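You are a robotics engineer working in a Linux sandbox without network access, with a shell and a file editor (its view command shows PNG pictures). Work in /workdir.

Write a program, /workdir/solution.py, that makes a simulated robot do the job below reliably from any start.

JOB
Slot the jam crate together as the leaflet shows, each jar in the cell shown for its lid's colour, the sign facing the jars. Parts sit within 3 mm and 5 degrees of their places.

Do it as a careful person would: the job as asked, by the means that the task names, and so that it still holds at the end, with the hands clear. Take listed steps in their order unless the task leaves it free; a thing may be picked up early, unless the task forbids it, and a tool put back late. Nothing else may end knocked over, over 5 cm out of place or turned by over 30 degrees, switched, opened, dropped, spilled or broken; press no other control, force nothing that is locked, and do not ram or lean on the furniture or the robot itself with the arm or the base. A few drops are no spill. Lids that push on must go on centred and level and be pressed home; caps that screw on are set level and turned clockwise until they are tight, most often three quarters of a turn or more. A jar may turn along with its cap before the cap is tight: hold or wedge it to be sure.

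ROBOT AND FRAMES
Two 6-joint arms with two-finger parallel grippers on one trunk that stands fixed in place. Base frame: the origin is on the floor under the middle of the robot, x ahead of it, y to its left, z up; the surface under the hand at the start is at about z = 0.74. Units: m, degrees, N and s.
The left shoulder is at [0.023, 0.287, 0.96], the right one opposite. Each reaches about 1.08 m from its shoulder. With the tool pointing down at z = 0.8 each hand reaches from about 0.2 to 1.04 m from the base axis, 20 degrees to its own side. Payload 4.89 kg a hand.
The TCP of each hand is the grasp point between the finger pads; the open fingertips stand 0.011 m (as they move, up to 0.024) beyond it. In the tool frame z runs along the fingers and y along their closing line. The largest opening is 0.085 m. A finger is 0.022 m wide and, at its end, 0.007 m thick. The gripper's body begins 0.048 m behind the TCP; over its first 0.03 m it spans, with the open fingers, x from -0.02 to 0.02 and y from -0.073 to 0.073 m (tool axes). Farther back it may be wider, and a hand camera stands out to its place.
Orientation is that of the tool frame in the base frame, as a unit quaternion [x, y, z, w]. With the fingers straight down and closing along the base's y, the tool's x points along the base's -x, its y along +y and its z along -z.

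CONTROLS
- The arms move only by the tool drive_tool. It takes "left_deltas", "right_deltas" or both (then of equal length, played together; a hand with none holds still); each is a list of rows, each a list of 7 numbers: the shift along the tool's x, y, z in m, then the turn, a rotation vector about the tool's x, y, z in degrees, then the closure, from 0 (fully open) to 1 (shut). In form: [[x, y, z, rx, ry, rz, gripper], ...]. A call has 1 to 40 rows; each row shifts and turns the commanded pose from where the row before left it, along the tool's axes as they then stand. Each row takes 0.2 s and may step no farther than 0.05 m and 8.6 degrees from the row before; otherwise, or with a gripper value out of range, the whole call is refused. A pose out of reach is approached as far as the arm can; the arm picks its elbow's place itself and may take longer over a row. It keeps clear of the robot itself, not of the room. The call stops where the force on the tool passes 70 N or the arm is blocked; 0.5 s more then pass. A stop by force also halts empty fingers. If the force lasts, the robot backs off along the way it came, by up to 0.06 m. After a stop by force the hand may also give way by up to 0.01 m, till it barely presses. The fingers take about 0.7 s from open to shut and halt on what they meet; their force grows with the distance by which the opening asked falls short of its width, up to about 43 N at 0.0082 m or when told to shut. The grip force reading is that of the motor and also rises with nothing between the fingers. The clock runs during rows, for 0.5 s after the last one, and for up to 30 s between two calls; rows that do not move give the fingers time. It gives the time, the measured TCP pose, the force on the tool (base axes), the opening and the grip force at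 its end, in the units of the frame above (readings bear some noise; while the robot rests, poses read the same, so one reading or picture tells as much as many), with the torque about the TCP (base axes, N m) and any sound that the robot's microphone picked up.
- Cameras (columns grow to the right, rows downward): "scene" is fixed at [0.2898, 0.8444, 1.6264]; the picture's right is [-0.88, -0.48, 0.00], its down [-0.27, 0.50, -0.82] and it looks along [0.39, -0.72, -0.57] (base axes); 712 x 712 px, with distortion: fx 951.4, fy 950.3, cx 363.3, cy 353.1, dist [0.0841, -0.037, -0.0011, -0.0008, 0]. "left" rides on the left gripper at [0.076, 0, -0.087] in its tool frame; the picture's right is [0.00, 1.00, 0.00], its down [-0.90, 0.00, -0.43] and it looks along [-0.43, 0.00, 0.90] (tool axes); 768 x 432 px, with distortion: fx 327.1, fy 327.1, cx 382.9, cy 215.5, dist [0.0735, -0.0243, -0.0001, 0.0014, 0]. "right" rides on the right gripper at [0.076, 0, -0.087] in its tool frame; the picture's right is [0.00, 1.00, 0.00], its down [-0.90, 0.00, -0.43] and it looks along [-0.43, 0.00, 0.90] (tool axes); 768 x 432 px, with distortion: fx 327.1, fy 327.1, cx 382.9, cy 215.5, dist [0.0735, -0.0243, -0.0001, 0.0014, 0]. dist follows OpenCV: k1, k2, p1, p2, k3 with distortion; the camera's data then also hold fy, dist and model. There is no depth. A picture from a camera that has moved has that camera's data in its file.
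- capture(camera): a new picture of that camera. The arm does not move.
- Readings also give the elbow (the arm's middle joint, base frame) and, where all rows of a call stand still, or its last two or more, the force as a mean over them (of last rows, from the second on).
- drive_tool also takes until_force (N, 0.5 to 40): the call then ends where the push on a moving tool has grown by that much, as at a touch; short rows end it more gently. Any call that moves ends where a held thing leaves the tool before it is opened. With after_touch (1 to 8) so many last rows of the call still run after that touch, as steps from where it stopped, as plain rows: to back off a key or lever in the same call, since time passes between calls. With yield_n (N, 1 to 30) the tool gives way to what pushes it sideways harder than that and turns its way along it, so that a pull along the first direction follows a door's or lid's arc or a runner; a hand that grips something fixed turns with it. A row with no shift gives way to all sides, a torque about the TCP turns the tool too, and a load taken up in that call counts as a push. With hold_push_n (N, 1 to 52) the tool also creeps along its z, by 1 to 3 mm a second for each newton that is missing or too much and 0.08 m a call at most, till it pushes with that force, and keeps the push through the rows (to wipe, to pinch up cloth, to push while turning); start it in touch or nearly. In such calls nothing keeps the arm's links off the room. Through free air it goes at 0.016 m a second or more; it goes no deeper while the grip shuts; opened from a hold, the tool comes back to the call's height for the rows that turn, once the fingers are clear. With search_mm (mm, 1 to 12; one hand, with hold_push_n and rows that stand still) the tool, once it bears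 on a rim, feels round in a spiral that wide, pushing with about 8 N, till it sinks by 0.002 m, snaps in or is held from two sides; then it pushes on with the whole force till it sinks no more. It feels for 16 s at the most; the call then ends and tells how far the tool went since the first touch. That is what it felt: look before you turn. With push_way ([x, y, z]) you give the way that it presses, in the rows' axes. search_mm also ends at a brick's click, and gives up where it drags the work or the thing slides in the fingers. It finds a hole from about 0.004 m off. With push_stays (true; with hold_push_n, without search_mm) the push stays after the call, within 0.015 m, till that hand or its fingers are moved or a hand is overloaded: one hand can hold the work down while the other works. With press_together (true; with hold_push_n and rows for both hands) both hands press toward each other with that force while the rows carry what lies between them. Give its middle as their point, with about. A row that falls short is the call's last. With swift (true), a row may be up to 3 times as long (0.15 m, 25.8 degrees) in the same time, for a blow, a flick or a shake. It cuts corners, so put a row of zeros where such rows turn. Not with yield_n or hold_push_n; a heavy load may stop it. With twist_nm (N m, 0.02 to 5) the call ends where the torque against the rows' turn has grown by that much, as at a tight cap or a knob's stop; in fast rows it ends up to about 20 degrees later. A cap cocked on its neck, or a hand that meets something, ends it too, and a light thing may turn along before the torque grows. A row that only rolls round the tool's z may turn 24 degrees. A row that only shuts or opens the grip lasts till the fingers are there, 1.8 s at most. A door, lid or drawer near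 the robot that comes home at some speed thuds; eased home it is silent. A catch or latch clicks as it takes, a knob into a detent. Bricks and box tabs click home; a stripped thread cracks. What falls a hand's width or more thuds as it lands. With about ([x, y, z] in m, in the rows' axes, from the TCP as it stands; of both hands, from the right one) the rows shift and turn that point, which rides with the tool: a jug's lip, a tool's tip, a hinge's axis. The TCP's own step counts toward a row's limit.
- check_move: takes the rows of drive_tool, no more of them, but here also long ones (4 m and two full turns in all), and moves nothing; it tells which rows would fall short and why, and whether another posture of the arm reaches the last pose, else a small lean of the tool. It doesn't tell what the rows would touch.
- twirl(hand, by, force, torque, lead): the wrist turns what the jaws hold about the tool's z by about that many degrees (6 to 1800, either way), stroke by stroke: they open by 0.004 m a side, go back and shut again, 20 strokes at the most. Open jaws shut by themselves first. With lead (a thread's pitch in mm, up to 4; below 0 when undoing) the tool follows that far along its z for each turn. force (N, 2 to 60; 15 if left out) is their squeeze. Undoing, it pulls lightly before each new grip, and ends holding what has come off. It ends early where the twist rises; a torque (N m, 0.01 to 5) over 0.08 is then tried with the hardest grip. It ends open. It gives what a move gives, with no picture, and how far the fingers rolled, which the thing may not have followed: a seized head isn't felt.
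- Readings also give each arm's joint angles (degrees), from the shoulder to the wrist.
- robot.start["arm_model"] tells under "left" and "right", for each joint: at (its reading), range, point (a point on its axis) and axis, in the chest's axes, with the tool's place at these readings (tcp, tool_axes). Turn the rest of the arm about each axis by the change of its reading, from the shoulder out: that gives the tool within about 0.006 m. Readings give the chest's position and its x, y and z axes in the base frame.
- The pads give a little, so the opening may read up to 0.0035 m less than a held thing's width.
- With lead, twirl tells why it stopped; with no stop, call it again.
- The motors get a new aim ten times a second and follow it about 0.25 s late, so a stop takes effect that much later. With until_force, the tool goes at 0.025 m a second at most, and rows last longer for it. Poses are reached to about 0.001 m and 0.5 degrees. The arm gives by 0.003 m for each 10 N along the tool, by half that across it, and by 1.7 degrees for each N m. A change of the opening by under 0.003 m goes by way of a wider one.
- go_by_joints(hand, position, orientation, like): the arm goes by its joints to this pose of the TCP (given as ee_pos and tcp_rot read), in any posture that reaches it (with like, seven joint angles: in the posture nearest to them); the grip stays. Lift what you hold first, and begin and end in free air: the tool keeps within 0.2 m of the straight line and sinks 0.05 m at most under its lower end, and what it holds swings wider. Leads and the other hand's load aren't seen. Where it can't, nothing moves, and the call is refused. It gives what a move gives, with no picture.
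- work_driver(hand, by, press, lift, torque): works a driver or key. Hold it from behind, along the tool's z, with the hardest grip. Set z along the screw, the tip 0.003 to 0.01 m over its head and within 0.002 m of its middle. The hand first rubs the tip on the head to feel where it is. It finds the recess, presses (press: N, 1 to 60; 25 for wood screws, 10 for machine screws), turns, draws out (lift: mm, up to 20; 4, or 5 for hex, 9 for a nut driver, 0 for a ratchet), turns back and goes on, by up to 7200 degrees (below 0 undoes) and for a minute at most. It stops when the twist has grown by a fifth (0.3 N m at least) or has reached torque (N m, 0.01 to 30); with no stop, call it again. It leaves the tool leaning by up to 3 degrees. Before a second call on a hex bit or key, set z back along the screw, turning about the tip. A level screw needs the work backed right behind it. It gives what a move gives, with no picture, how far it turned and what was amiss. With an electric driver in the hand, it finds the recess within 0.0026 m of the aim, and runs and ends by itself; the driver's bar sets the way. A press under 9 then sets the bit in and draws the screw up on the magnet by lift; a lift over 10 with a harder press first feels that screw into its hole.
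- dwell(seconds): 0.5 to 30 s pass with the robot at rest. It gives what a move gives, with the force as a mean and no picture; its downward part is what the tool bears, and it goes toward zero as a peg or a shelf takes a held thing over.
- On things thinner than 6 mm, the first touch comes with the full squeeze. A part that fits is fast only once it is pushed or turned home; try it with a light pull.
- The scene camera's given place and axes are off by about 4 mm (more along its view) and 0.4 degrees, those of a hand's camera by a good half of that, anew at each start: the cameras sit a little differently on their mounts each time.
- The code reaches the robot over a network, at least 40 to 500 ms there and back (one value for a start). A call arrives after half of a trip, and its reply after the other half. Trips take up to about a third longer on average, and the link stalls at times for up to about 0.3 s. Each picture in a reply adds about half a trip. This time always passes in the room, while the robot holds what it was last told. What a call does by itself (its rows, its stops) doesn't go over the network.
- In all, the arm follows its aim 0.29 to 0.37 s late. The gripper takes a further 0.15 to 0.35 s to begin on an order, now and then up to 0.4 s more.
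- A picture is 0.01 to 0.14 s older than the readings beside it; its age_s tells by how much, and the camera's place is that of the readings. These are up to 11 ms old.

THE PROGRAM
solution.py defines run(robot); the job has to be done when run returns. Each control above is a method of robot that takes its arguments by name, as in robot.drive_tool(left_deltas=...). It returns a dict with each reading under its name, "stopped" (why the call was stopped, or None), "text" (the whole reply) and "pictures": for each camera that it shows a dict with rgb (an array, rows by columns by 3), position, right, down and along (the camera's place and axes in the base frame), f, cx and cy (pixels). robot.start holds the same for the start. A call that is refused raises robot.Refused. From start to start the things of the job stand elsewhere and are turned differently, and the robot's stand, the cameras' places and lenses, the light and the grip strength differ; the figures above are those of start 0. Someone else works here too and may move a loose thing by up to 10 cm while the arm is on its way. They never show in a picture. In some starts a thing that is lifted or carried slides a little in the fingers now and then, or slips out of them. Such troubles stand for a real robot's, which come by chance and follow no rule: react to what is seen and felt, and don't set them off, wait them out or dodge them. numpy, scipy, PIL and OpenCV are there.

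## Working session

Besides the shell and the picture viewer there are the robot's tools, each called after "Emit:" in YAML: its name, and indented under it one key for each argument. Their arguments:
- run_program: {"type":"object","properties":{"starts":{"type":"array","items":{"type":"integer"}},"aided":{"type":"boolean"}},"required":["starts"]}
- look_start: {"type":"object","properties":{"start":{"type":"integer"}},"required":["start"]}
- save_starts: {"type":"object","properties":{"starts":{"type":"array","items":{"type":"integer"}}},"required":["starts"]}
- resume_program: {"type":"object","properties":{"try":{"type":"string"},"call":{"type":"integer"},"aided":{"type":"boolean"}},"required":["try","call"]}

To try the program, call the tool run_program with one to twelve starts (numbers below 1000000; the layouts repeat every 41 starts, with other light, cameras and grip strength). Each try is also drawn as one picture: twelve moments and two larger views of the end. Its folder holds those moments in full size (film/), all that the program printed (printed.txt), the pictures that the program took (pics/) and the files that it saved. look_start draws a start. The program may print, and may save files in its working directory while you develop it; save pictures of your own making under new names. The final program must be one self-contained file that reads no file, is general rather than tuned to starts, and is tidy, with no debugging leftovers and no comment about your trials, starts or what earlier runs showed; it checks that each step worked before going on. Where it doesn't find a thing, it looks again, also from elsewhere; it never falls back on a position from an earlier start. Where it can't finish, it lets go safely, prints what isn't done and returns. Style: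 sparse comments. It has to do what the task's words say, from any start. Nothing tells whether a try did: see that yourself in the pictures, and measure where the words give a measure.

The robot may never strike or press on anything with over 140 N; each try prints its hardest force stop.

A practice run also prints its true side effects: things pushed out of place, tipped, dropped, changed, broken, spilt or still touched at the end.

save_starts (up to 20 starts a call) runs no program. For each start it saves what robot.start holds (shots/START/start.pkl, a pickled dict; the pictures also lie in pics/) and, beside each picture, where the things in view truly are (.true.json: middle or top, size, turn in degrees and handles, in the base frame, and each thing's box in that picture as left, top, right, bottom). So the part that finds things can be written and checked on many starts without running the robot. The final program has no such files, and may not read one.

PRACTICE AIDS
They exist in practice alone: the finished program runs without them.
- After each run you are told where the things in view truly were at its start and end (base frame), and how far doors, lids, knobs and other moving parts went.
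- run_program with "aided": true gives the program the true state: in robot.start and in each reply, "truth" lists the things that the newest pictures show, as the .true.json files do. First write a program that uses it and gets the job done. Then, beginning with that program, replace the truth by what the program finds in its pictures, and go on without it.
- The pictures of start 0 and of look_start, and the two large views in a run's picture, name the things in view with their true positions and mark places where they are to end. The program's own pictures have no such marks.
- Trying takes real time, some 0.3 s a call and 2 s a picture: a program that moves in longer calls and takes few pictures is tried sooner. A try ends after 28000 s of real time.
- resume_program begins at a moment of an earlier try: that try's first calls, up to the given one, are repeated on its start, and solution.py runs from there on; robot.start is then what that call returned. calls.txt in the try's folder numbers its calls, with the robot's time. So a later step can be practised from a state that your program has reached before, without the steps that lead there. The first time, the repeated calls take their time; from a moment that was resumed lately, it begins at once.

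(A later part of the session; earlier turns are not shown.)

```bash
cd /workdir; cat src/d_grips.py src/z_debug.py
```

```text
# ---------------------------------------------------------------- grips

FIRM, FAIR = 55, 115  # highest cost of a grip for fitting a part, and for moving it


class Grips:
    """Tool poses in the frame of a part, with the width that each spans and a cost."""

    def __init__(self, poses, widths, costs):
        order = np.argsort(costs, kind="stable")
        self.poses, self.costs = poses[order], costs[order]
        self.widths = np.broadcast_to(widths, costs.shape)[order]

    def __add__(self, other):
        return Grips(*(np.concatenate([getattr(g, k) for g in (self, other)]) for k in ("poses", "widths", "costs")))


def jar_grips():
    yaw, lean = grid(np.arange(0, 360, 15), np.arange(-56, 57, 7))
    tip = -16 + 4 * abs(np.sin(np.radians(lean)))
    return Grips(looking_down(0, 0, tip, yaw, lean) @ shift(z=-fingertip(44)), 44.0, abs(lean) * 1.0)


def face_grips(panel):
    """Grips through the panel's thickness. The sign may rock a little in its slot."""
    panel = Panel(panel.name, panel.kind)
    panel.at = EYE4
    reach = (panel.half - 10) // 10 * 10
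    depths = (11, 4, 20, 29, 36) if panel.body < 50 else (11, 4, 40, 65, 90, 116, 123)
    x, depth, lean, yaw = grid(np.arange(-reach, reach + 1, 10), depths, np.arange(-180, 180, 10), (0, 180))
    T = shift(x, 0, -depth) @ turn(y=lean) @ looking_down(0, 0, 0, yaw)
    px, pz = grid((-9, -3, 3, 9), np.arange(-11, 23, 5))
    covered = (panel.distance(apply(T, np.c_[px, 0 * px, pz])) < 0).mean(1)
    behind = apply(T, np.array([(px, 0, pz) for px in (-20, -8, 8, 20) for pz in (-26, -40, -60)] + [CAMERA, (0, 0, -14)]))
    good = (covered > 0.45) & (panel.distance(behind).min(1) > 0)
    cost = 0.5 * abs(x) + 0.7 * np.minimum(abs(lean), 50 + 0.1 * abs(lean)) + 1.5 * np.minimum(abs(depth - 11), 10)
    grips = Grips(T[good], 6.0, cost[good])
    if panel.kind == "sign":
        top = good & (depth == 11) & (abs(lean) <= 40)
        for rock in (-4, -2, 2, 4):
            grips += Grips(shift(z=-130) @ turn(x=rock) @ shift(z=130) @ T[top], 6.0, cost[top] + 60 + 5 * abs(rock))
    return grips


def edge_grips(panel):
    """Grips across a panel, or across a tab of the sign, for one that lies or leans on its face."""
    places = {"cross": [(x, -20, 40) for x in (-12, 12)] + [(x, -25.5, 51) for x in (-40, 40)],
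              "long": [(x, -20, 40) for x in (-78, -54, -12, 0, 12, 54, 78)],
              "sign": [(x, -128.5, 28) for x in (-40, 40)]}[panel.kind]
    k, face, yaw, slant, lean, spare = grid(range(len(places)), (-90, 90), (0, 180), np.arange(-45, 46, 7.5),
                                            (0,) if panel.kind == "sign" else (0, -10, 10), (0, 1, 2.2))
    x, z, width = np.array(places)[k].T
    sine, cosine = abs(np.sin(np.radians(slant))), np.cos(np.radians(slant))
    if panel.kind == "sign":
        z, yaw, beyond = z - (11 + 3 * sine) / cosine, yaw + 90, 2.2 - 10 * sine
    else:
        beyond, width = width / 2 * sine + 3 * cosine - 0.8 - 0.19 * abs(lean), np.round(width * cosine + 6 * sine)
    T = shift(x, 0, z) @ turn(x=face + slant) @ looking_down(0, 0, 0, yaw, lean) @ shift(z=beyond - spare - fingertip(width))
    return Grips(T, width, 120 + 0.2 * abs(x) + 2 * abs(slant) + 3 * abs(lean) + 12 * spare)


def wide(width):
    """Opening with which the fingers go round a thing of this width."""
    return width + (14 if width < 42 else 18)


def strain(side, T):
    reach, bend, roll, _ = arm_state(side, T)
    return 0.8 * np.maximum(30 - reach, 0) + 0.03 * abs(roll) + 0.3 * np.maximum(abs(roll) - 140, 0)


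def fitness(hand, T, width, things, rise):
    """Cost of working at tool poses T with the fingers just open; infinite where it cannot be done."""
    cost = np.full(len(T), np.inf)
    raised, backed = shift(z=rise) @ T, T @ shift(z=-45)
    for w in set(width):
        ok = (width == w) & reachable(hand.side, T) & reachable(hand.side, raised, 4) & reachable(hand.side, backed, 4)
        if ok.any():
            gap = np.min([hand.gap(P, things, o) for P, o in
                          ((T[ok], w), (T[ok], wide(w)), (T[ok] @ shift(z=-22), wide(w)), (backed[ok], wide(w)))], axis=0)
            cost[ok] = np.where(gap > 0.3, strain(hand.side, raised[ok]) + 4 * np.maximum(4.5 - gap, 0), np.inf)
    return cost


def best_goal(hand, grip, width, goals, things):
    """Cost and index of the goal pose that suits this grip best."""
    T = goals @ grip
    cost = fitness(hand, T, np.full(len(T), width), things, 55)
    if hand.load:
        cost += 0.04 * abs(arm_state(hand.side, T)[2] - arm_state(hand.side, hand.at)[2])
    return cost.min(), int(cost.argmin())


def best_grip(hand, part, grips, goals, things, limit=np.inf):
    """Pose and width of the best grip that takes the part where it is and suits one of goals."""
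    best = (np.inf, None, None)
    able = reachable(hand.side, part.at @ grips.poses) & (grips.costs < limit)
    if goals is not None:
        able &= reachable(hand.side, goals[:, None] @ grips.poses).any(0)
    able = np.nonzero(able)[0]
    for first in range(0, len(able), 80):
        batch = able[first:first + 80]
        if grips.costs[batch[0]] > best[0]:
            break
        costs = grips.costs[batch] + fitness(hand, part.at @ grips.poses[batch], grips.widths[batch], things, 25)
        for cost, k in sorted(zip(costs, batch))[:12 if part.kind == "jar" else 80]:
            if cost < best[0]:
                cost += 0 if goals is None else best_goal(hand, grips.poses[k], grips.widths[k], goals, things)[0]
                if cost < best[0]:
                    best = (cost, grips.poses[k], grips.widths[k])
    return best[1:]


def meeting(giver, taker, grip):
    """Where between the arms the giver can hold its load for the taker's grip; None if nowhere."""
    yaw, lean, side = grid(np.arange(0, 360, 15), np.arange(-60, 61, 15), np.arange(-60, 61, 15))
    at = looking_down(0, 0, 0, yaw, lean) @ turn(x=side) @ giver.hold
    at[:, :3, 3] = [720, 0, 960] + at[:, :3, 2] * giver.load.depth / 2
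    able, cost, inmost = reachable(taker.side, at @ grip @ shift(z=-110)), 0, 0
    for hand, T in ((giver, at @ inverse(giver.hold)), (taker, at @ grip)):
        outward = np.sign(hand.home[1, 3])
        inmost += np.minimum(outward * (T @ shift(z=-242))[:, 1, 3], outward * arm_state(hand.side, T)[3][:, 1])
        able &= reachable(hand.side, T, 20) & (T[:, 2, 2] < -0.3)
        cost += strain(hand.side, T) + 30 * T[:, 2, 2] + 0.5 * np.maximum(abs(arm_state(hand.side, T)[1] - 90) - 50, 0)
    cost = np.where(able & (inmost > 230), cost - 0.1 * inmost, np.inf)
    return at[cost.argmin()] if cost.min() < np.inf else None


# ================================================================ development hooks (not in the final file)
import pickle as _pk, time as _tm, traceback as _tb
np.set_printoptions(precision=1, suppress=True, linewidth=200)
_log = open('log.txt', 'w')
class _D: t = 0; depth = 0; n = 0; calls = 0; job = None; truth = {}; pics = []
def _say(*a):
    _log.write('%4d %6.1f ' % (_D.calls, _D.t) + ' ' * _D.depth + ' '.join(map(str, a)) + '\n'); _log.flush()
def _f(x):
    if isinstance(x, np.ndarray) and x.shape == (4, 4): return '<%s %s>' % (x[:3, 3], rotvec(x))
    if isinstance(x, np.ndarray): return str(x) if x.size < 7 else 'A%s' % (x.shape,)
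    if isinstance(x, View): return 'v%d' % x.n
    if hasattr(x, 'name'): return x.name
    if isinstance(x, (list, tuple)): return '[' + ','.join(map(_f, x[:6])) + ']' if len(x) < 9 else '[..]'
    if isinstance(x, (float, np.floating)): return '%.2f' % x
    return str(x) if not callable(x) else 'fn'
def _wrap(cls, name):
    fn = getattr(cls, name)
    def w(self, *a, **k):
        _say(name, *([self.side] if isinstance(self, Hand) else []), *map(_f, a)); _D.depth += 1
        try: return fn(self, *a, **k)
        except Setback as e:
            if not getattr(e, 'said', 0): _say('SETBACK', e); e.said = 1
            raise
        finally: _D.depth -= 1
    setattr(cls, name, w)
for _n in 'survey tune search grasp place wiggle release bring drag hand_over put_down inspect refind'.split():
    if hasattr(Job, _n): _wrap(Job, _n)
_align = align
def align(thing, views, span, things=(), pivot=EYE4):
    a = thing.at; q = _align(thing, views, span, things, pivot); d = inverse(a @ pivot) @ thing.at @ pivot
    import sys; who = sys._getframe(1).f_code.co_name
    if who in ('sight', 'confirm', 'check_hold', 'inspect', 'measure', 'side_view'):
        _say('  ', who, thing.name, _f(views), 'q%.2f' % q, d[:3, 3], rotvec(d), '@', thing.at[:3, 3], 'tilt %.1f' % tilt(thing.at))
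    return q
_slide = slide
def slide(panel, views, reach, things=()):
    a = panel.at; r = _slide(panel, views, reach, things); _say('   slide', (inverse(a) @ panel.at)[0, 3].round(1)); return r
_loc = locate
def locate(part, views, things, place):
    r = _loc(part, views, things, place)
    _say('   locate', part.name, _f(views), r, *(['q%.2f' % match(part, views, things), apply(part.at, np.array([[0, 0, -part.depth / 2]]))[0], 'tilt %.1f pitch %.1f head %.0f' % (tilt(part.at), np.degrees(np.arcsin(part.at[2, 0])), heading(part.at))] if r else []))
    if _D.last.get('truth') and part.at is not None:
        key = part.name.split()[-1]
        c = [(np.linalg.norm(1000 * np.array(t['centre']) - apply(part.at, np.array([[0, 0, -part.depth / 2]]))[0]), t['name'], t['centre'], t['tilt'], t['yaw']) for t in _D.last['truth'] if key in t['name']]
        if c: _say('    truth', *map(_f, min(c)))
    return r
_cal = calibrate
def calibrate(hand, base, views):
    r = _cal(hand, base, views); _say('calib', r, hand.mount[:3, 3], rotvec(hand.mount).round(2).tolist(), base.at[:3, 3], heading(base.at).round(2), [int(100 * match(base, [v])) for v in views]); return r
_look = Hand.look
def _look2(self):
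    v = _look(self); v.n = _D.n; _D.n += 1
    d = {k: x for k, x in v.__dict__.items() if k not in ('slopes', 'hand', 'rgb')}
    d.update(side=self.side, mount=self.mount, png=cv2.imencode('.png', v.rgb)[1], truth=_D.last.get('truth'), call=_D.calls,
             world=[(t.name, getattr(t, 'kind', ''), t.at, getattr(t, 'lost', 0)) for t in [_D.job.base, _D.job.rack, _D.job.board] + _D.job.panels + _D.job.jars],
             hands=[(h.at, h.opening) for h in _D.job.hands])
    _pk.dump(d, open('v%d.pkl' % v.n, 'wb')); return v
Hand.look = _look2
class _R:
    def __init__(s, r): s.r = r; s.start = r.start; s.Refused = r.Refused
    def __getattr__(s, n):
        def call(**k):
            _D.calls += 1
            try: r = getattr(s.r, n)(**k)
            except s.Refused as e: _say('REFUSED', n, str(e)[:300]); raise
            _D.last = r; _D.t = r.get('t', _D.t)
            side = k.get('hand') or ('left' if 'left_deltas' in k else 'right')
            if n == 'drive_tool' and (r['stopped'] or len(k) > 1):
                _say('   drive', side, len(k[side + '_deltas']), {a: b for a, b in k.items() if a[-6:] != 'deltas' and a != 'push_way'}, np.array(r[side + '_ee_pos']) * 1e3, 'F', r[side + '_contact_force'], 'w', r[side + '_grip_width'], (r['stopped'] or '')[:70])
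            for key in r:
                if 'sound' in key or 'hear' in key or 'short' in key: _say('   ', key, r[key])
            return r
        return call
_DROP = @DROP@
_drive = Hand.drive
def _drive2(self, poses, **k):
    import sys
    f = sys._getframe(1); part = self.load
    if _DROP and part and f.f_code.co_name == 'travel' and f.f_back.f_code.co_name == 'place' and not hasattr(part, 'tested'):
        part.tested = True
        if _D.rng.random() < _DROP[1 if part.kind == 'jar' else 0]:
            n = max(1, int(len(poses) * _D.rng.uniform(0.1, 1.1)))
            _drive(self, poses[:n]); _say('FORCED DROP', part.name, _f(part.at))
            self.load = None; self.closure = 1 - (self.opening + 6) / 85; _drive(self, [self.aim]); _drive(self, [self.aim] * 3)
            self.move(shift(z=25) @ self.aim) if part.kind == 'jar' else None
            part.lost = True; raise Setback('forced')
    return _drive(self, poses, **k)
Hand.drive = _drive2
_init = Job.__init__
def _init2(self, robot): _D.job = self; _init(self, robot); _D.rng = np.random.default_rng(int(1e4 * robot.start['left_ee_pos'][0] + 1e5 * robot.start['right_ee_pos'][2]) + (_DROP[2] if _DROP else 0))
Job.__init__ = _init2
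_run = run
def run(robot):
    t0 = _tm.process_time()
    try: _run(_R(robot))
    except Exception: _say(_tb.format_exc()); print(_tb.format_exc()[-700:])
    _say('END cpu %.0f pics %d' % (_tm.process_time() - t0, _D.n)); print('t', _D.t, 'pics', _D.n, 'setbacks', open('log.txt').read().count('SETBACK'))
```

```bash
cd /workdir; sed -n 1,330p src/e_job.py
```

```text
# ---------------------------------------------------------------- the job

TABLE_AREA = (480, 1200, -750, 620)
LOOKOUTS = ((700, 300), (720, 50), (800, 200), (620, 450), (640, -100),
            (700, -330), (820, -400), (740, -80), (640, -520), (860, -250), (620, -150))
PACKING = (("end", "cross"), ("end", "cross"), ("short divider", "cross"), ("short divider", "cross"),
           ("side", "long"), ("side", "long"), ("long divider", "long"), ("sign", "sign"))
PLAN = (("green", "blue", "purple"), ("red", "orange", "yellow"))
SPINS = turn(z=np.arange(0, 360, 15))
FLIPS = turn(z=np.array([0, 180]))
SIGN_SEAT = shift(0, 94, 127)[None]


def cross_seat(u):
    return shift(u, 0, 40) @ turn(z=90) @ FLIPS


def long_seat(v):
    return shift(0, v, 40) @ FLIPS


def cell_seat(row, column):
    return shift(66 * (column - 1), 33 - 66 * row, 76) @ SPINS


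def frame(holder):
    return holder.at if holder else EYE4


def seat_error(part, goals):
    """Distance of the part's middle from its place, and its angle to it."""
    middle = np.array([[0, 0, -part.depth / 2]])
    distance = np.linalg.norm(apply(goals, middle)[:, 0] - apply(part.at, middle), axis=1)
    off = inverse(goals) @ part.at
    angle = tilt(off) if part.kind == "jar" else np.linalg.norm(rotvec(off), axis=1)
    k = np.argmin(distance + angle)
    return distance[k], angle[k]


class Job:
    def __init__(self, robot):
        self.left, self.right = self.hands = Hand(robot, "left"), Hand(robot, "right")
        self.base, self.rack, self.board = make_base(), make_rack(), slab("board", -130, 130, -90, 90, 8)
        self.panels = [Panel(*entry) for entry in PACKING]
        self.jars = [Jar(colour) for colour in HUES]
        self.holder = dict.fromkeys(self.panels, self.rack)
        self.grips = {p.kind: face_grips(p) + edge_grips(p) for p in self.panels[3::2]} | {"jar": jar_grips()}
        self.done, self.overviews = set(), []

    def things(self, *without):
        everything = [self.base, self.rack, self.board, *self.panels, *self.jars, *self.hands]
        return [t for t in everything if t.at is not None and not t.lost and t not in without]

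    def contents(self, holder):
        return [part for part, where in self.holder.items() if where is holder]

    def other(self, hand):
        return self.left if hand is self.right else self.right

    def bearer(self, part):
        return next((hand for hand in self.hands if hand.load is part), None)

    def retire(self, hand):
        if paces(hand.at, hand.home, 60, 400) > 1:
            hand.travel(hand.home, self.things())

    def look_at(self, hand, target, distance, way=-UP, yaw=None):
        hand.travel(hand.viewpoint(target, distance, self.things(), way, yaw), self.things())
        return hand.look()

    # ------------------------------------------------------------ finding things

    def overview(self, hand, x, y):
        if np.linalg.norm(self.other(hand).at[:2, 3] - [x, y]) < 400:
            self.retire(self.other(hand))
        if not hand.load:
            hand.open(85)
        hand.travel(looking_down(x, y, 1130), self.things())
        self.overviews.append(hand.look())
        return self.overviews[-1]

    def spot(self, thing, z, view, least, yaws):
        """Looks for a level thing in one view; keeps its pose only where the match is good."""
        poses = scan(thing, view, z, TABLE_AREA, yaws, 6)
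        poses = [T for T in poses if view.sees(apply(T, thing.skin)).mean() > 0.6]
        if not poses or best_fit(thing, poses, [view], (6, 6, 0, 0, 0, 3)) < least:
            thing.at = None

    def spot_jars(self, jars, views):
        lids = [(T, view) for view in views for T in scan(Jar("red"), view, TABLE + 80, TABLE_AREA, [0], 150, 2.5)]
        for jar in jars:
            before, guesses, fits = jar.at, [], [(0, None)]
            things = [t for t in self.things(jar, *self.hands) if t not in jars]
            for jar.at, view in lids:
                if lid_tint(jar, [view]) > 0.6:
                    guesses.append((lid_tint(jar, views), jar.at))
            for _, jar.at in sorted(guesses, key=lambda g: -g[0])[:8]:
                quality = align(jar, views, (8, 8, 8, 18, 18, 0), things)
                fits.append((quality * lid_tint(jar, views, things), jar.at))
            quality, found = max(fits, key=lambda f: f[0])
            jar.lost = quality < 0.3
            jar.at = before if jar.lost else found

    def survey(self):
        self.rack.at = EYE4
        for panel, y in zip(self.panels, SLOTS):
            panel.at = shift(0, y, panel.depth)
        packed = together(self.rack, self.panels)
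        in_rack = [panel.at for panel in self.panels]
        for thing in (packed, self.rack, *self.panels):
            thing.at = None
        self.retire(self.right)
        for x, y in LOOKOUTS[:5]:
            view = self.overview(self.left, x, y)
            for thing, z in ((packed, TABLE + 8), (self.base, TABLE + 12)):
                if thing.at is None:
                    self.spot(thing, z, view, 0.42, np.arange(0, 360, 3))
            if packed.at is not None and self.base.at is not None and len(self.overviews) > 1:
                break
        else:
            raise Setback("the base or the rack of panels was not found")
        self.rack.at = packed.at
        for panel, T in zip(self.panels, in_rack):
            panel.at = self.rack.at @ T
        self.tune(self.left)
        self.sight(self.rack, self.overviews, 8)
        self.sight(self.rack, [self.look_at(self.left, self.rack.at[:3, 3], 300)], 4)
        face_sign(self.panels[-1], self.overviews, self.things(*self.hands))
        for k, (x, y) in enumerate(LOOKOUTS[5:]):
            view = self.overview(self.right, x, y)
            if self.board.at is None:
                self.spot(self.board, TABLE + 8, view, 0.4, np.arange(0, 180, 3))
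            if k >= 2:
                self.spot_jars([jar for jar in self.jars if jar.lost], self.overviews)
                if not any(jar.lost for jar in self.jars):
                    break
        self.tune(self.right)
        for jar in self.jars:
            if not jar.lost:
                align(jar, self.overviews, (7, 7, 7, 5, 5, 0), self.things(*self.hands))
        if self.board.at is not None:
            align(self.board, self.overviews, (7, 7, 0, 0, 0, 2), self.things(*self.hands))

    def tune(self, hand):
        """Calibrates a hand's camera on the base."""
        self.retire(self.other(hand))
        views = []
        for more in (((-80, 290, 0, 0), (-80, 220, 0.6, -70), (0, 230, 0.6, 0), (80, 220, 0.6, 70), (80, 200, 0, 0)),
                     ((40, 260, 0.3, 0), (-40, 260, 0.3, 0))):
            for yaw, distance, slant, bearing in more:
                centre = self.base.at[:3, 3]
                outward = np.degrees(np.arctan2(centre[1] - hand.home[1, 3], centre[0]))
                way = slant * turn(z=outward + bearing)[:3, 0] - UP
                views.append(self.look_at(hand, centre, distance, way, outward + 180 + yaw))
            if calibrate(hand, self.base, views):
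                return
        raise Setback(f"the camera of the {hand.name} could not be calibrated")

    def group(self, holder):
        """One model of a holder with its panels, and the things that may hide it."""
        panels = [part for part in self.contents(holder) if part.kind != "jar"]
        return together(holder, panels), self.things(holder, *panels)

    def shove(self, holder, at):
        change = at @ inverse(holder.at)
        for thing in (holder, *self.contents(holder)):
            thing.at = change @ thing.at

    def sight(self, holder, views, span=5):
        """Measures again where the base or the rack stands, with all that is in it."""
        group, things = self.group(holder)
        for size in (span, 25):
            group.at = holder.at
            if align(group, views, (size, size, 0, 0, 0, size / 3), things) > 0.4:
                return self.shove(holder, group.at)
        holder.lost = True
        raise Setback(f"the {holder.name} is not where it was")

    def side_view(self, hand):
        """The other hand's picture, tied to the crate as this hand measured it; none if the crate is not seen."""
        view = self.other(hand).look()
        group, things = self.group(self.base)
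        if align(group, [view], (5, 5, 4, 0, 0, 1), things) < 0.35:
            return []
        view.given = self.base.at @ inverse(group.at) @ view.given
        return [view]

    def confirm(self, part, views, span):
        """Measures a part near where it is thought to be."""
        before, things = part.at, self.things()
        quality = align(part, views, span, things)
        if (quality * lid_tint(part, views, things) < 0.3) if part.kind == "jar" else quality < 0.36:
            part.at, part.lost = before, not self.bearer(part)
            raise Setback(f"the {part.name} is not where it was")

    def views_round(self, place):
        """Pictures of a place from above and from all sides."""
        hand = self.left if place[1] > -120 else self.right
        for each in self.hands:
            each.move(shift(z=max(0, 960 - each.at[2, 3])) @ each.aim, 15)
        hand.open(85)
        self.retire(self.other(hand))
        ways = [-UP] + [0.6 * turn(z=bearing)[:3, 0] - UP for bearing in (0, 90, 180, -90)]
        views = [self.look_at(hand, np.array([*place[:2], TABLE + 25]), 370, way) for way in ways]
        for holder in (self.base, self.rack):
            if np.linalg.norm(holder.at[:2, 3] - place[:2]) < 220:
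                self.sight(holder, views)
        return views

    def search(self, part):
        """Looks for a part round the place where it was last seen, then all over the table."""
        self.holder[part] = None
        places = [np.array([x, y, TABLE]) for x in (680, 920) for y in (-480, -220, 40, 300)]
        if part.at is not None:
            places = sorted(places + [part.at[:3, 3]], key=lambda p: np.linalg.norm(p - part.at[:3, 3]))
        for place in places:
            if locate(part, self.views_round(place), self.things(*self.hands), place):
                return
        raise Setback(f"the {part.name} was not found")

    def refind(self, holder):
        hand = self.right if self.right.load else self.left
        x, y, z = holder.at[:3, 3]
        for dx, dy in ((-60, 0), (-100, 80), (-100, -80)):
            group = self.group(holder)[0]
            self.spot(group, z, self.overview(hand, x + dx, y + dy), 0.36, np.arange(0, 360, 3))
            if group.at is not None:
                holder.lost = False
                return self.shove(holder, group.at)
        raise Setback(f"the {holder.name} was not found")

    def inspect(self, parts):
        """Measures parts that stand together from all sides; those that do not show are lost."""
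        views = self.views_round(np.mean([part.at[:3, 3] for part in parts], axis=0))
        for part in parts:
            if part.kind == "long":
                slide(part, views, 75, self.things())
            with contextlib.suppress(Setback):
                self.confirm(part, views, (4, 4, 3, 3, 3, 0) if part.kind == "jar" else (3, 3, 4, 3, 2, 1))

    # ------------------------------------------------------------ handling things

    def lookout(self, hand, goal):
        """Where the free hand sees the face of a panel that the other brings to goal."""
        target = goal[:3, 3] - 15 * UP
        bearing = np.radians(np.arange(20, 111, 10)) * (1 if hand is self.left else -1)
        ways = np.c_[np.cos(bearing), np.sin(bearing), 0 * bearing]
        way = ways[np.argmax(abs(ways @ goal[:3, 1]))]
        keep_out = Solid("", [(-150, 150, -150, 150, 0, 600)], rectangle(-150, 150, -150, 150, 0) +
                         rectangle(-150, 150, -150, 150, 600), shift(*target[:2], TABLE))
        things = self.things(hand, hand.load) + [keep_out]
        return self.other(hand).viewpoint(target, 390, things, way - 0.85 * UP, sidelong=True)

    def grasp(self, hand, part, grip, width):
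        """Closes the hand on a part, checking before and after that the part is there."""
        holder, by_faces = self.holder.get(part), width < 10
        opening = wide(width) + 2 * abs(grip[1, 3]) * by_faces
        hand.open(opening)
        hand.travel(part.at @ grip @ shift(z=-50), self.things())
        views = [hand.look()]
        if holder:
            self.sight(holder, views)
        if part.kind == "jar":
            self.confirm(part, views, (8, 8, 2, 3, 3, 0))
        else:
            self.confirm(part, views, (4 * (part.kind != "long"), 2.5, 0, 0, 0, 1) if by_faces else (3, 0, 3, 0, 1.5, 0))
        goal, expected = part.at @ grip, part.at
        hand.settle(goal @ shift(z=-45))
        stopped = hand.move(goal, 5, until_force=6)
        try:
            if paces(hand.at, goal, 3 if stopped else 5, 3) > 1:
                part.lost = not self.bearer(part)
                raise Setback(f"the fingers did not get round the {part.name}")
            if part.kind == "jar":
                self.confirm(part, [hand.look()], (4, 4, 1, 1, 1, 0))
                if seat_error(part, expected[None])[0] > 3:
                    raise Setback(f"the {part.name} has shifted")
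            elif not by_faces:
                hand.settle(goal)
            hand.shut()
            if abs(hand.opening - width) > (2.5 if by_faces else 4 if part.kind == "jar" else 9):
                hand.open(opening)
                part.lost = not self.bearer(part)
                raise Setback(f"the {part.name} was not gripped")
        except Setback:
            hand.move(hand.aim @ shift(z=-50), 12)
            raise
        off = inverse(hand.at) @ part.at @ grip
        hand.load, hand.width, self.holder[part] = part, width, None
        hand.hold = nudge([off[0, 3], 0, off[2, 3], 0, rotvec(off)[1], 0]) @ inverse(grip)

    def take(self, part, holder, seats):
        """Picks the part up; gives the hand, and whether the grip is good only for a resting place."""
        hands = (self.right, self.left) if part.kind == "jar" else self.hands
        things, source = self.things(part, *self.hands), self.holder.get(part)
        for aim, hand in itertools.product(("seat", "rest", "anywhere"), hands):
            where, places = self.rests(part) if aim == "rest" else (holder, seats)
            goals = None if aim == "anywhere" else frame(where) @ places
            limit = np.inf if goals is None else FIRM if where is self.base else FAIR
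            grip, width = best_grip(hand, part, self.grips[part.kind], goals, things, limit)
            if grip is not None:
                if source is not self.rack or hand is self.right or holder is self.rack:
                    self.retire(self.other(hand))
                self.grasp(hand, part, grip, width)
                way = (hand.at @ hand.hold)[:3, 2] if source else UP
                hand.move(shift(*way * (12 if part.kind == "jar" else 24)) @ hand.aim, 8)
                return hand, aim != "seat"
        part.lost = True
        raise Setback(f"the {part.name} cannot be gripped")

    def hand_over(self, giver, holder, seats):
        """Passes a panel to the other hand, in a grip that gets it further."""
        taker, part = self.other(giver), giver.load
        grips, things, options = self.grips[part.kind], self.things(part, *self.hands), []
        theirs, own = gripper(wide(6)), gripper(wide(giver.width))
        for grip, cost in zip(grips.poses[grips.costs < FAIR], grips.costs):
            points = apply(giver.hold @ grip @ shift(z=np.array([0, -25, -50, -90])), theirs[:, :3])
            if (np.linalg.norm(points[..., None, :] - own[:, :3], axis=-1) - own[:, 3] - theirs[:, 3:]).min() > 7:
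                direct = best_goal(taker, grip, 6.0, frame(holder) @ seats, things)[0] if cost < FIRM else np.inf
                resting = best_goal(taker, grip, 6.0, self.rack.at @ self.rests(part)[1], things)[0]
                options.append((cost + min(direct, resting + 60, 200), grip))
                if len(options) == 60:
                    break
        for _, grip in sorted(options, key=lambda o: o[0]):
            at = meeting(giver, taker, grip)
            if at is not None:
                break
        else:
```

```bash
cd /workdir; sed -n 331,640p src/e_job.py
```

```text
            raise Setback(f"the {part.name} cannot be handed over")
        self.retire(taker)
        giver.travel(at @ inverse(giver.hold), self.things())
        taker.open(wide(6))
        taker.travel(part.at @ grip @ shift(z=-110), self.things())
        self.check_hold(giver, [giver.look(), taker.look()])
        self.grasp(taker, part, grip, 6.0)
        giver.open(wide(giver.width))
        giver.move(giver.aim @ shift(z=-90), 12)
        self.retire(giver)

    def put_down(self, hand):
        """Lays the load on a free place on the table and lets go."""
        part = hand.load
        with contextlib.suppress(Setback):
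            tool = pose(axes=hand.aim[:3, :3]) if part.kind == "jar" else looking_down(0, 0, 0, heading(hand.aim))
            points = apply(tool @ hand.hold, part.skin)
            spot = self.free_spot(part, hand.side)[:3, 3] - [*points.mean(0)[:2], points[:, 2].min() - 40]
            hand.travel(shift(*spot) @ tool, self.things())
        if hand.load:
            hand.move(shift(z=TABLE - 20 - apply(part.at, part.skin)[:, 2].min()) @ hand.aim, 3, until_force=4)
        hand.open(wide(hand.width))
        hand.move(hand.aim @ shift(z=-60), 12)
        part.lost = True

    def check_hold(self, hand, views):
        """Measures how the load lies in the fingers, in case it has slid."""
        part, pivot, results = hand.load, pose(inverse(hand.hold)[:3, 3]), []
        if part.kind == "jar":
            spans, pivot = ((2.5, 1, 2.5, 0, 2, 0), (7, 1, 7, 0, 6, 0)), inverse(hand.hold)
        elif hand.width > 10:
            spans = (3, 3, 2, 6, 1, 4), (10, 8, 4, 30, 1, 15)
        else:
            x = part.kind != "long"
            spans = (2.5 * x, 1, 2.5, 0, 2, 0.5), (12 * x, 1, 28, 0, 14, 0.5)
        for span, bonus in zip(spans, (0.03, 0)):
            part.at = hand.at @ hand.hold
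            results.append((align(part, views, span, self.things(), pivot) + bonus, part.at))
        quality, part.at = max(results, key=lambda r: r[0])
        if part.kind == "long" and len(views) > 1:
            slide(part, views, 30, self.things())
            quality = align(part, views, (1, 0.5, 1, 0, 1, 0.3), self.things(), pivot)
        if quality > 0.3:
            hand.hold = inverse(hand.at) @ part.at
        part.at = hand.at @ hand.hold

    def place(self, hand, holder, seat):
        """Lowers the load to its seat (in the holder's frame, or the room's)."""
        part = hand.load
        is_jar, tabs = part.kind == "jar", holder is self.base and part.kind in ("cross", "sign")
        entry = 11 if tabs else {None: 0, self.rack: 18, self.base: 40}[holder]
        aside, watched = 12 if tabs else 0, holder is self.base and not is_jar

        def tool(height, x=0.0, y=0.0):
            return frame(holder) @ seat @ shift(x, y, height) @ inverse(hand.hold)

        def measure():
            views = [hand.look()]
            if holder:
                self.sight(holder, views)
            if tabs:
                bare = together(holder, [])
                align(bare, views, (1, 1, 0, 0, 0, 0.4), self.things(holder))
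                self.shove(holder, bare.at)
            self.check_hold(hand, views + (self.side_view(hand) if watched else []))

        def height():
            return hand.at[2, 3] - tool(0)[2, 3]

        free = self.other(hand)
        lookout = self.lookout(hand, holder.at @ seat) if watched else free.home
        moves = paces(free.at, lookout, 70, 25) > 1
        if moves:
            self.retire(free)
        hand.travel(tool(entry + (15 if is_jar else 32), y=aside), self.things())
        if moves and watched:
            free.open(85)
            free.travel(lookout, self.things())
        measure()
        for along in (0, 0, 3.5, -3.5, 7, -7) if part.kind == "long" else (0, 0, 0, 0):
            if not is_jar:
                hand.move(tool(entry + 6, along, aside), 5, until_force=5)
                measure()
            hand.settle(tool(entry + 4, along))
            hand.move(tool(-4, along), 2.5 if is_jar else 1.5, until_force=3 if is_jar else 5)
            if height() > entry - 4 > 0 and not is_jar:
                self.wiggle(hand, (holder.at @ seat)[:3, 1])
                hand.move(shift(z=-height() - 4) @ hand.aim, 1.5, until_force=5)
            if height() > 3:
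                measure()
            if height() < 3:
                break
            hand.move(shift(z=entry + 6 - height()) @ hand.aim, 8)
        else:
            raise Setback(f"the {part.name} does not go in")
        if watched:
            hand.move(shift(z=-8) @ hand.aim, 1, until_force=12)
        return tool(0) @ hand.hold

    def wiggle(self, hand, across):
        """Feels for the slot from side to side, pushing lightly."""
        push = (hand.aim[:3, :3].T @ -UP).tolist()
        start = hand.aim
        for first, last in ((0, 1.2), (1.2, -1.2), (-1.2, 2.8), (2.8, -2.8)):
            step = np.sign(last - first) * 0.3
            hand.drive([shift(*across * s) @ hand.aim for s in np.arange(step, last - first + step / 2, step)],
                       hold_push_n=4, push_way=push)
            if start[2, 3] - hand.at[2, 3] > 2.5:
                return

    def release(self, hand, holder, at):
        part = hand.load
        hand.open(hand.width + (9 if part.kind == "jar" else 12))
        part.at, self.holder[part] = at, holder
        hand.move(hand.aim @ shift(z=-55), 12)
        views = [hand.look()]
        if holder:
            self.sight(holder, views)
        if part.kind == "jar":
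            self.confirm(part, views, (4, 4, 2, 2, 2, 0))
        elif holder is self.base:
            views += self.side_view(hand)
            slide(part, views, 75, self.things())
            self.confirm(part, views, (2, 3, 4, 3, 2, 1))
        elif part.kind == "long":
            self.inspect([part])
        else:
            self.confirm(part, views, (4, 3, 0, 3, 0, 1))

    def seated(self, part, holder, seats, within=2.3):
        distance, angle = seat_error(part, frame(holder) @ seats)
        return not part.lost and distance < (within if holder is self.base else 12) and angle < 4.5

    def rests(self, part):
        """Where a part can be set down to be gripped anew."""
        if part.kind == "jar":
            return None, self.free_spot(part, "right") @ shift(z=part.depth) @ SPINS
        taken = [(inverse(self.rack.at) @ p.at)[1, 3] for p in self.contents(self.rack) if p is not part]
        free = [y for y in SLOTS if all(abs(y - t) > 18 for t in taken)]
        return self.rack, np.concatenate([shift(0, y, part.depth) @ FLIPS for y in free])

    def free_spot(self, part, side, keep_out=()):
        """The nearest level place on the table or the board that has room for the part."""
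        x, y = grid(np.arange(*TABLE_AREA[:2], 10), np.arange(*TABLE_AREA[2:], 10))
        a, radius = np.radians(np.arange(0, 360, 30)), part.skin[:, 0].max()
        places = np.c_[x, y, 0 * x + TABLE][reachable(side, looking_down(x, y, TABLE + 120, 90), 30)]
        rim = (places[:, None] + max(60, radius) * np.c_[np.cos(a), np.sin(a), 0 * a]).reshape(-1, 3)
        wood = np.zeros(len(rim), bool)
        for view in self.overviews:
            hue, saturation, _ = hsv(view.colours(rim)).T
            wood |= view.sees(rim) & (abs(hue - 38) < 14) & (saturation > 0.25)
        places = places[wood.reshape(-1, len(a)).all(1)]
        things = [*self.things(part, self.board, *self.hands), *keep_out]
        good = np.min([t.distance(places + 10 * UP) for t in things], axis=0) > max(65, radius + 10)
        if self.board.at is not None:
            edge = (abs(apply(inverse(self.board.at), places)[:, :2]) - self.board.high[0, :2]).max(1)
            places[edge < 0, 2] += 8
            good &= abs(edge) > 36
        if not good.any():
            raise Setback(f"no free place for the {part.name}")
        return shift(*min(places[good], key=lambda p: np.linalg.norm(p - part.at[:3, 3])))

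    def deliver(self, hand, holder, seats, regrip, then):
        """Takes the load to its seat, else to a resting place, else to the other hand."""
        part = hand.load
        for direct in (False,) if regrip else (True, False):
            where, places = (holder, seats) if direct else self.rests(part)
            cost, k = best_goal(hand, inverse(hand.hold), hand.width, frame(where) @ places, self.things(part, *self.hands))
            if cost < np.inf:
                at = self.place(hand, where, places[k])
                return self.release(hand, where, then(hand) @ at if then and direct else at)
        if part.kind == "jar":
            raise Setback(f"the {part.name} cannot be set down")
        self.hand_over(hand, holder, seats)

    def bring(self, part, holder, seats, then=None):
        """Works on a part until it is seen to sit in one of the seats."""
        failures, trouble = 0, None
        for _ in range(14):
            try:
                for thing in (self.base, self.rack):
                    if thing.lost:
                        self.refind(thing)
                        failures = 0
                hand, regrip = self.bearer(part), failures > 0
                if hand and failures > 1:
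                    self.put_down(hand)
                if not self.bearer(part):
                    failures = 0
                    if part.lost:
                        self.search(part)
                    if self.seated(part, holder, seats):
                        return self.book(part, holder, seats)
                    hand, regrip = self.take(part, holder, seats)
                self.deliver(hand, holder, seats, regrip, then)
                failures = 0
            except Setback as setback:
                failures, trouble = failures + 1, setback
        raise Setback(f"the {part.name} could not be put in place: {trouble}")

    def book(self, part, holder, seats):
        self.holder[part] = holder
        if holder is self.base and part.kind != "jar":
            part.at = min(holder.at @ seats, key=lambda T: paces(T, part.at, 1))

    # ------------------------------------------------------------ the order of work

    def better_stand(self):
        """The smallest move of the base that brings every place within easy reach, and the jars in its way."""
        seats = np.concatenate([cross_seat(u)[:1] for u in (-99, 99)] + [long_seat(v)[:1] for v in (-66, 66)] + [SIGN_SEAT])
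        lean, yaw = grid((-20, 0, 20), (0, 180))
        panel_tools = seats[:, None] @ looking_down(0, 0, 35, yaw, lean)
        lean, yaw = grid((-21, 0, 21), np.arange(0, 360, 30))
        jar_tools = np.array([cell_seat(r, c)[0] for r in (0, 1) for c in (0, 2)])[:, None] @ looking_down(0, 0, 70, yaw, lean)
        rim = apply(self.base.at, self.base.skin)
        fixed = [t for t in (self.rack, self.board) if t.at is not None]
        least = [min(t.distance(rim).min() - 1, 20) for t in fixed]
        options = []
        for dx, dy in zip(*grid(np.arange(0, -201, -10), np.arange(-80, 81, 10))):
            at = shift(dx, dy) @ self.base.at
            if reachable("left", at @ panel_tools, 12).any(1).all() and reachable("right", at @ jar_tools, 12).any(1).all():
                swept = np.concatenate([rim + [dx * s, dy * s, 0] for s in np.linspace(0, 1, 6)])
                if all(t.distance(swept).min() >= gap for t, gap in zip(fixed, least)):
                    jars = [j for j in self.jars if (dx or dy) and not j.lost and j.distance(swept + 10 * UP).min() < 25]
                    options.append((np.hypot(dx, dy) + 70 * len(jars), shift(dx, dy), jars))
        return min(options, key=lambda o: o[0])[1:] if options else (EYE4, [])

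    def drag(self, hand, stand):
        """Slides the base to stand by the panel that the hand has just seated in it."""
        start = hand.at
        hand.move(shift(*(stand - self.base.at)[:3, 3]) @ hand.aim, 5, until_force=20)
        change = shift(*(hand.at - start)[:2, 3])
        self.shove(self.base, change @ self.base.at)
        return change

    def make_room(self):
        """Chooses where the base is to stand, and moves the jars that are in its way."""
        change, in_the_way = self.better_stand()
        stand = change @ self.base.at
        lane = [Solid("", [(-118, 118, -85, 108, -12, 0)], self.base.lines, T) for T in line(self.base.at, stand, 40)]
        for jar in in_the_way:
            self.bring(jar, None, self.free_spot(jar, "right", lane) @ shift(z=jar.depth) @ SPINS)
        return stand

    def fit(self, steps):
        """Does the steps, looks at the result from all sides and mends what is out of place."""
        for _ in range(3):
            for part, seats in steps:
                self.bring(part, self.base, seats)
                self.done.add(part)
            self.inspect([part for part, _ in steps])
            for part, seats in steps:
                if self.seated(part, self.base, seats, 2.8):
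                    self.book(part, self.base, seats)
                else:
                    self.done.discard(part)
            steps = [step for step in steps if step[0] not in self.done]
            if not steps:
                return
        raise Setback("some parts do not stay in place")

    def work(self):
        self.survey()
        ends, dividers, sides, (spine, sign) = (self.panels[k:k + 2] for k in (0, 2, 4, 6))
        stand = self.make_room()
        near = 1 if self.base.at[:2, 0] @ ([50, 480] - self.base.at[:2, 3]) > 0 else -1
        crosses = [(part, cross_seat(u * near)) for part, u in zip(ends + dividers, (99, -99, -33, 33))]
        for part, seats in crosses:
            far = paces(self.base.at, stand, 8, 400) > 1 and part in ends
            self.bring(part, self.base, seats, (lambda hand: self.drag(hand, stand)) if far else None)
            self.done.add(part)
        self.bring(sign, self.rack, shift(0, SLOTS[0], sign.depth) @ FLIPS)  # it overhangs the long panels
        self.fit(crosses + [(spine, long_seat(0)), (sides[0], long_seat(-66)), (sides[1], long_seat(66))])
        by_colour = {jar.colour: jar for jar in self.jars}
        columns = (0, 1, 2) if self.base.at[:2, 0] @ (self.right.home - self.base.at)[:2, 3] > 0 else (2, 1, 0)
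        self.fit([(by_colour[PLAN[row][column]], cell_seat(row, column)) for row in (0, 1) for column in columns]
                 + [(sign, SIGN_SEAT)])

    def clear_hands(self):
        for hand in sorted(self.hands, key=lambda h: not h.load):
            with contextlib.suppress(Setback, hand.robot.Refused):
                if hand.load:
                    self.put_down(hand)
            with contextlib.suppress(Setback, hand.robot.Refused):
                self.retire(hand)


def run(robot):
    job = Job(robot)
    try:
        job.work()
        print("The crate is assembled and filled, and its sign is up.")
    except (Setback, robot.Refused) as trouble:
        print(f"Stopped: {trouble}.")
        print("Not in place:", ", ".join(part.name for part in job.panels + job.jars if part not in job.done))
    finally:
        job.clear_hands()
```

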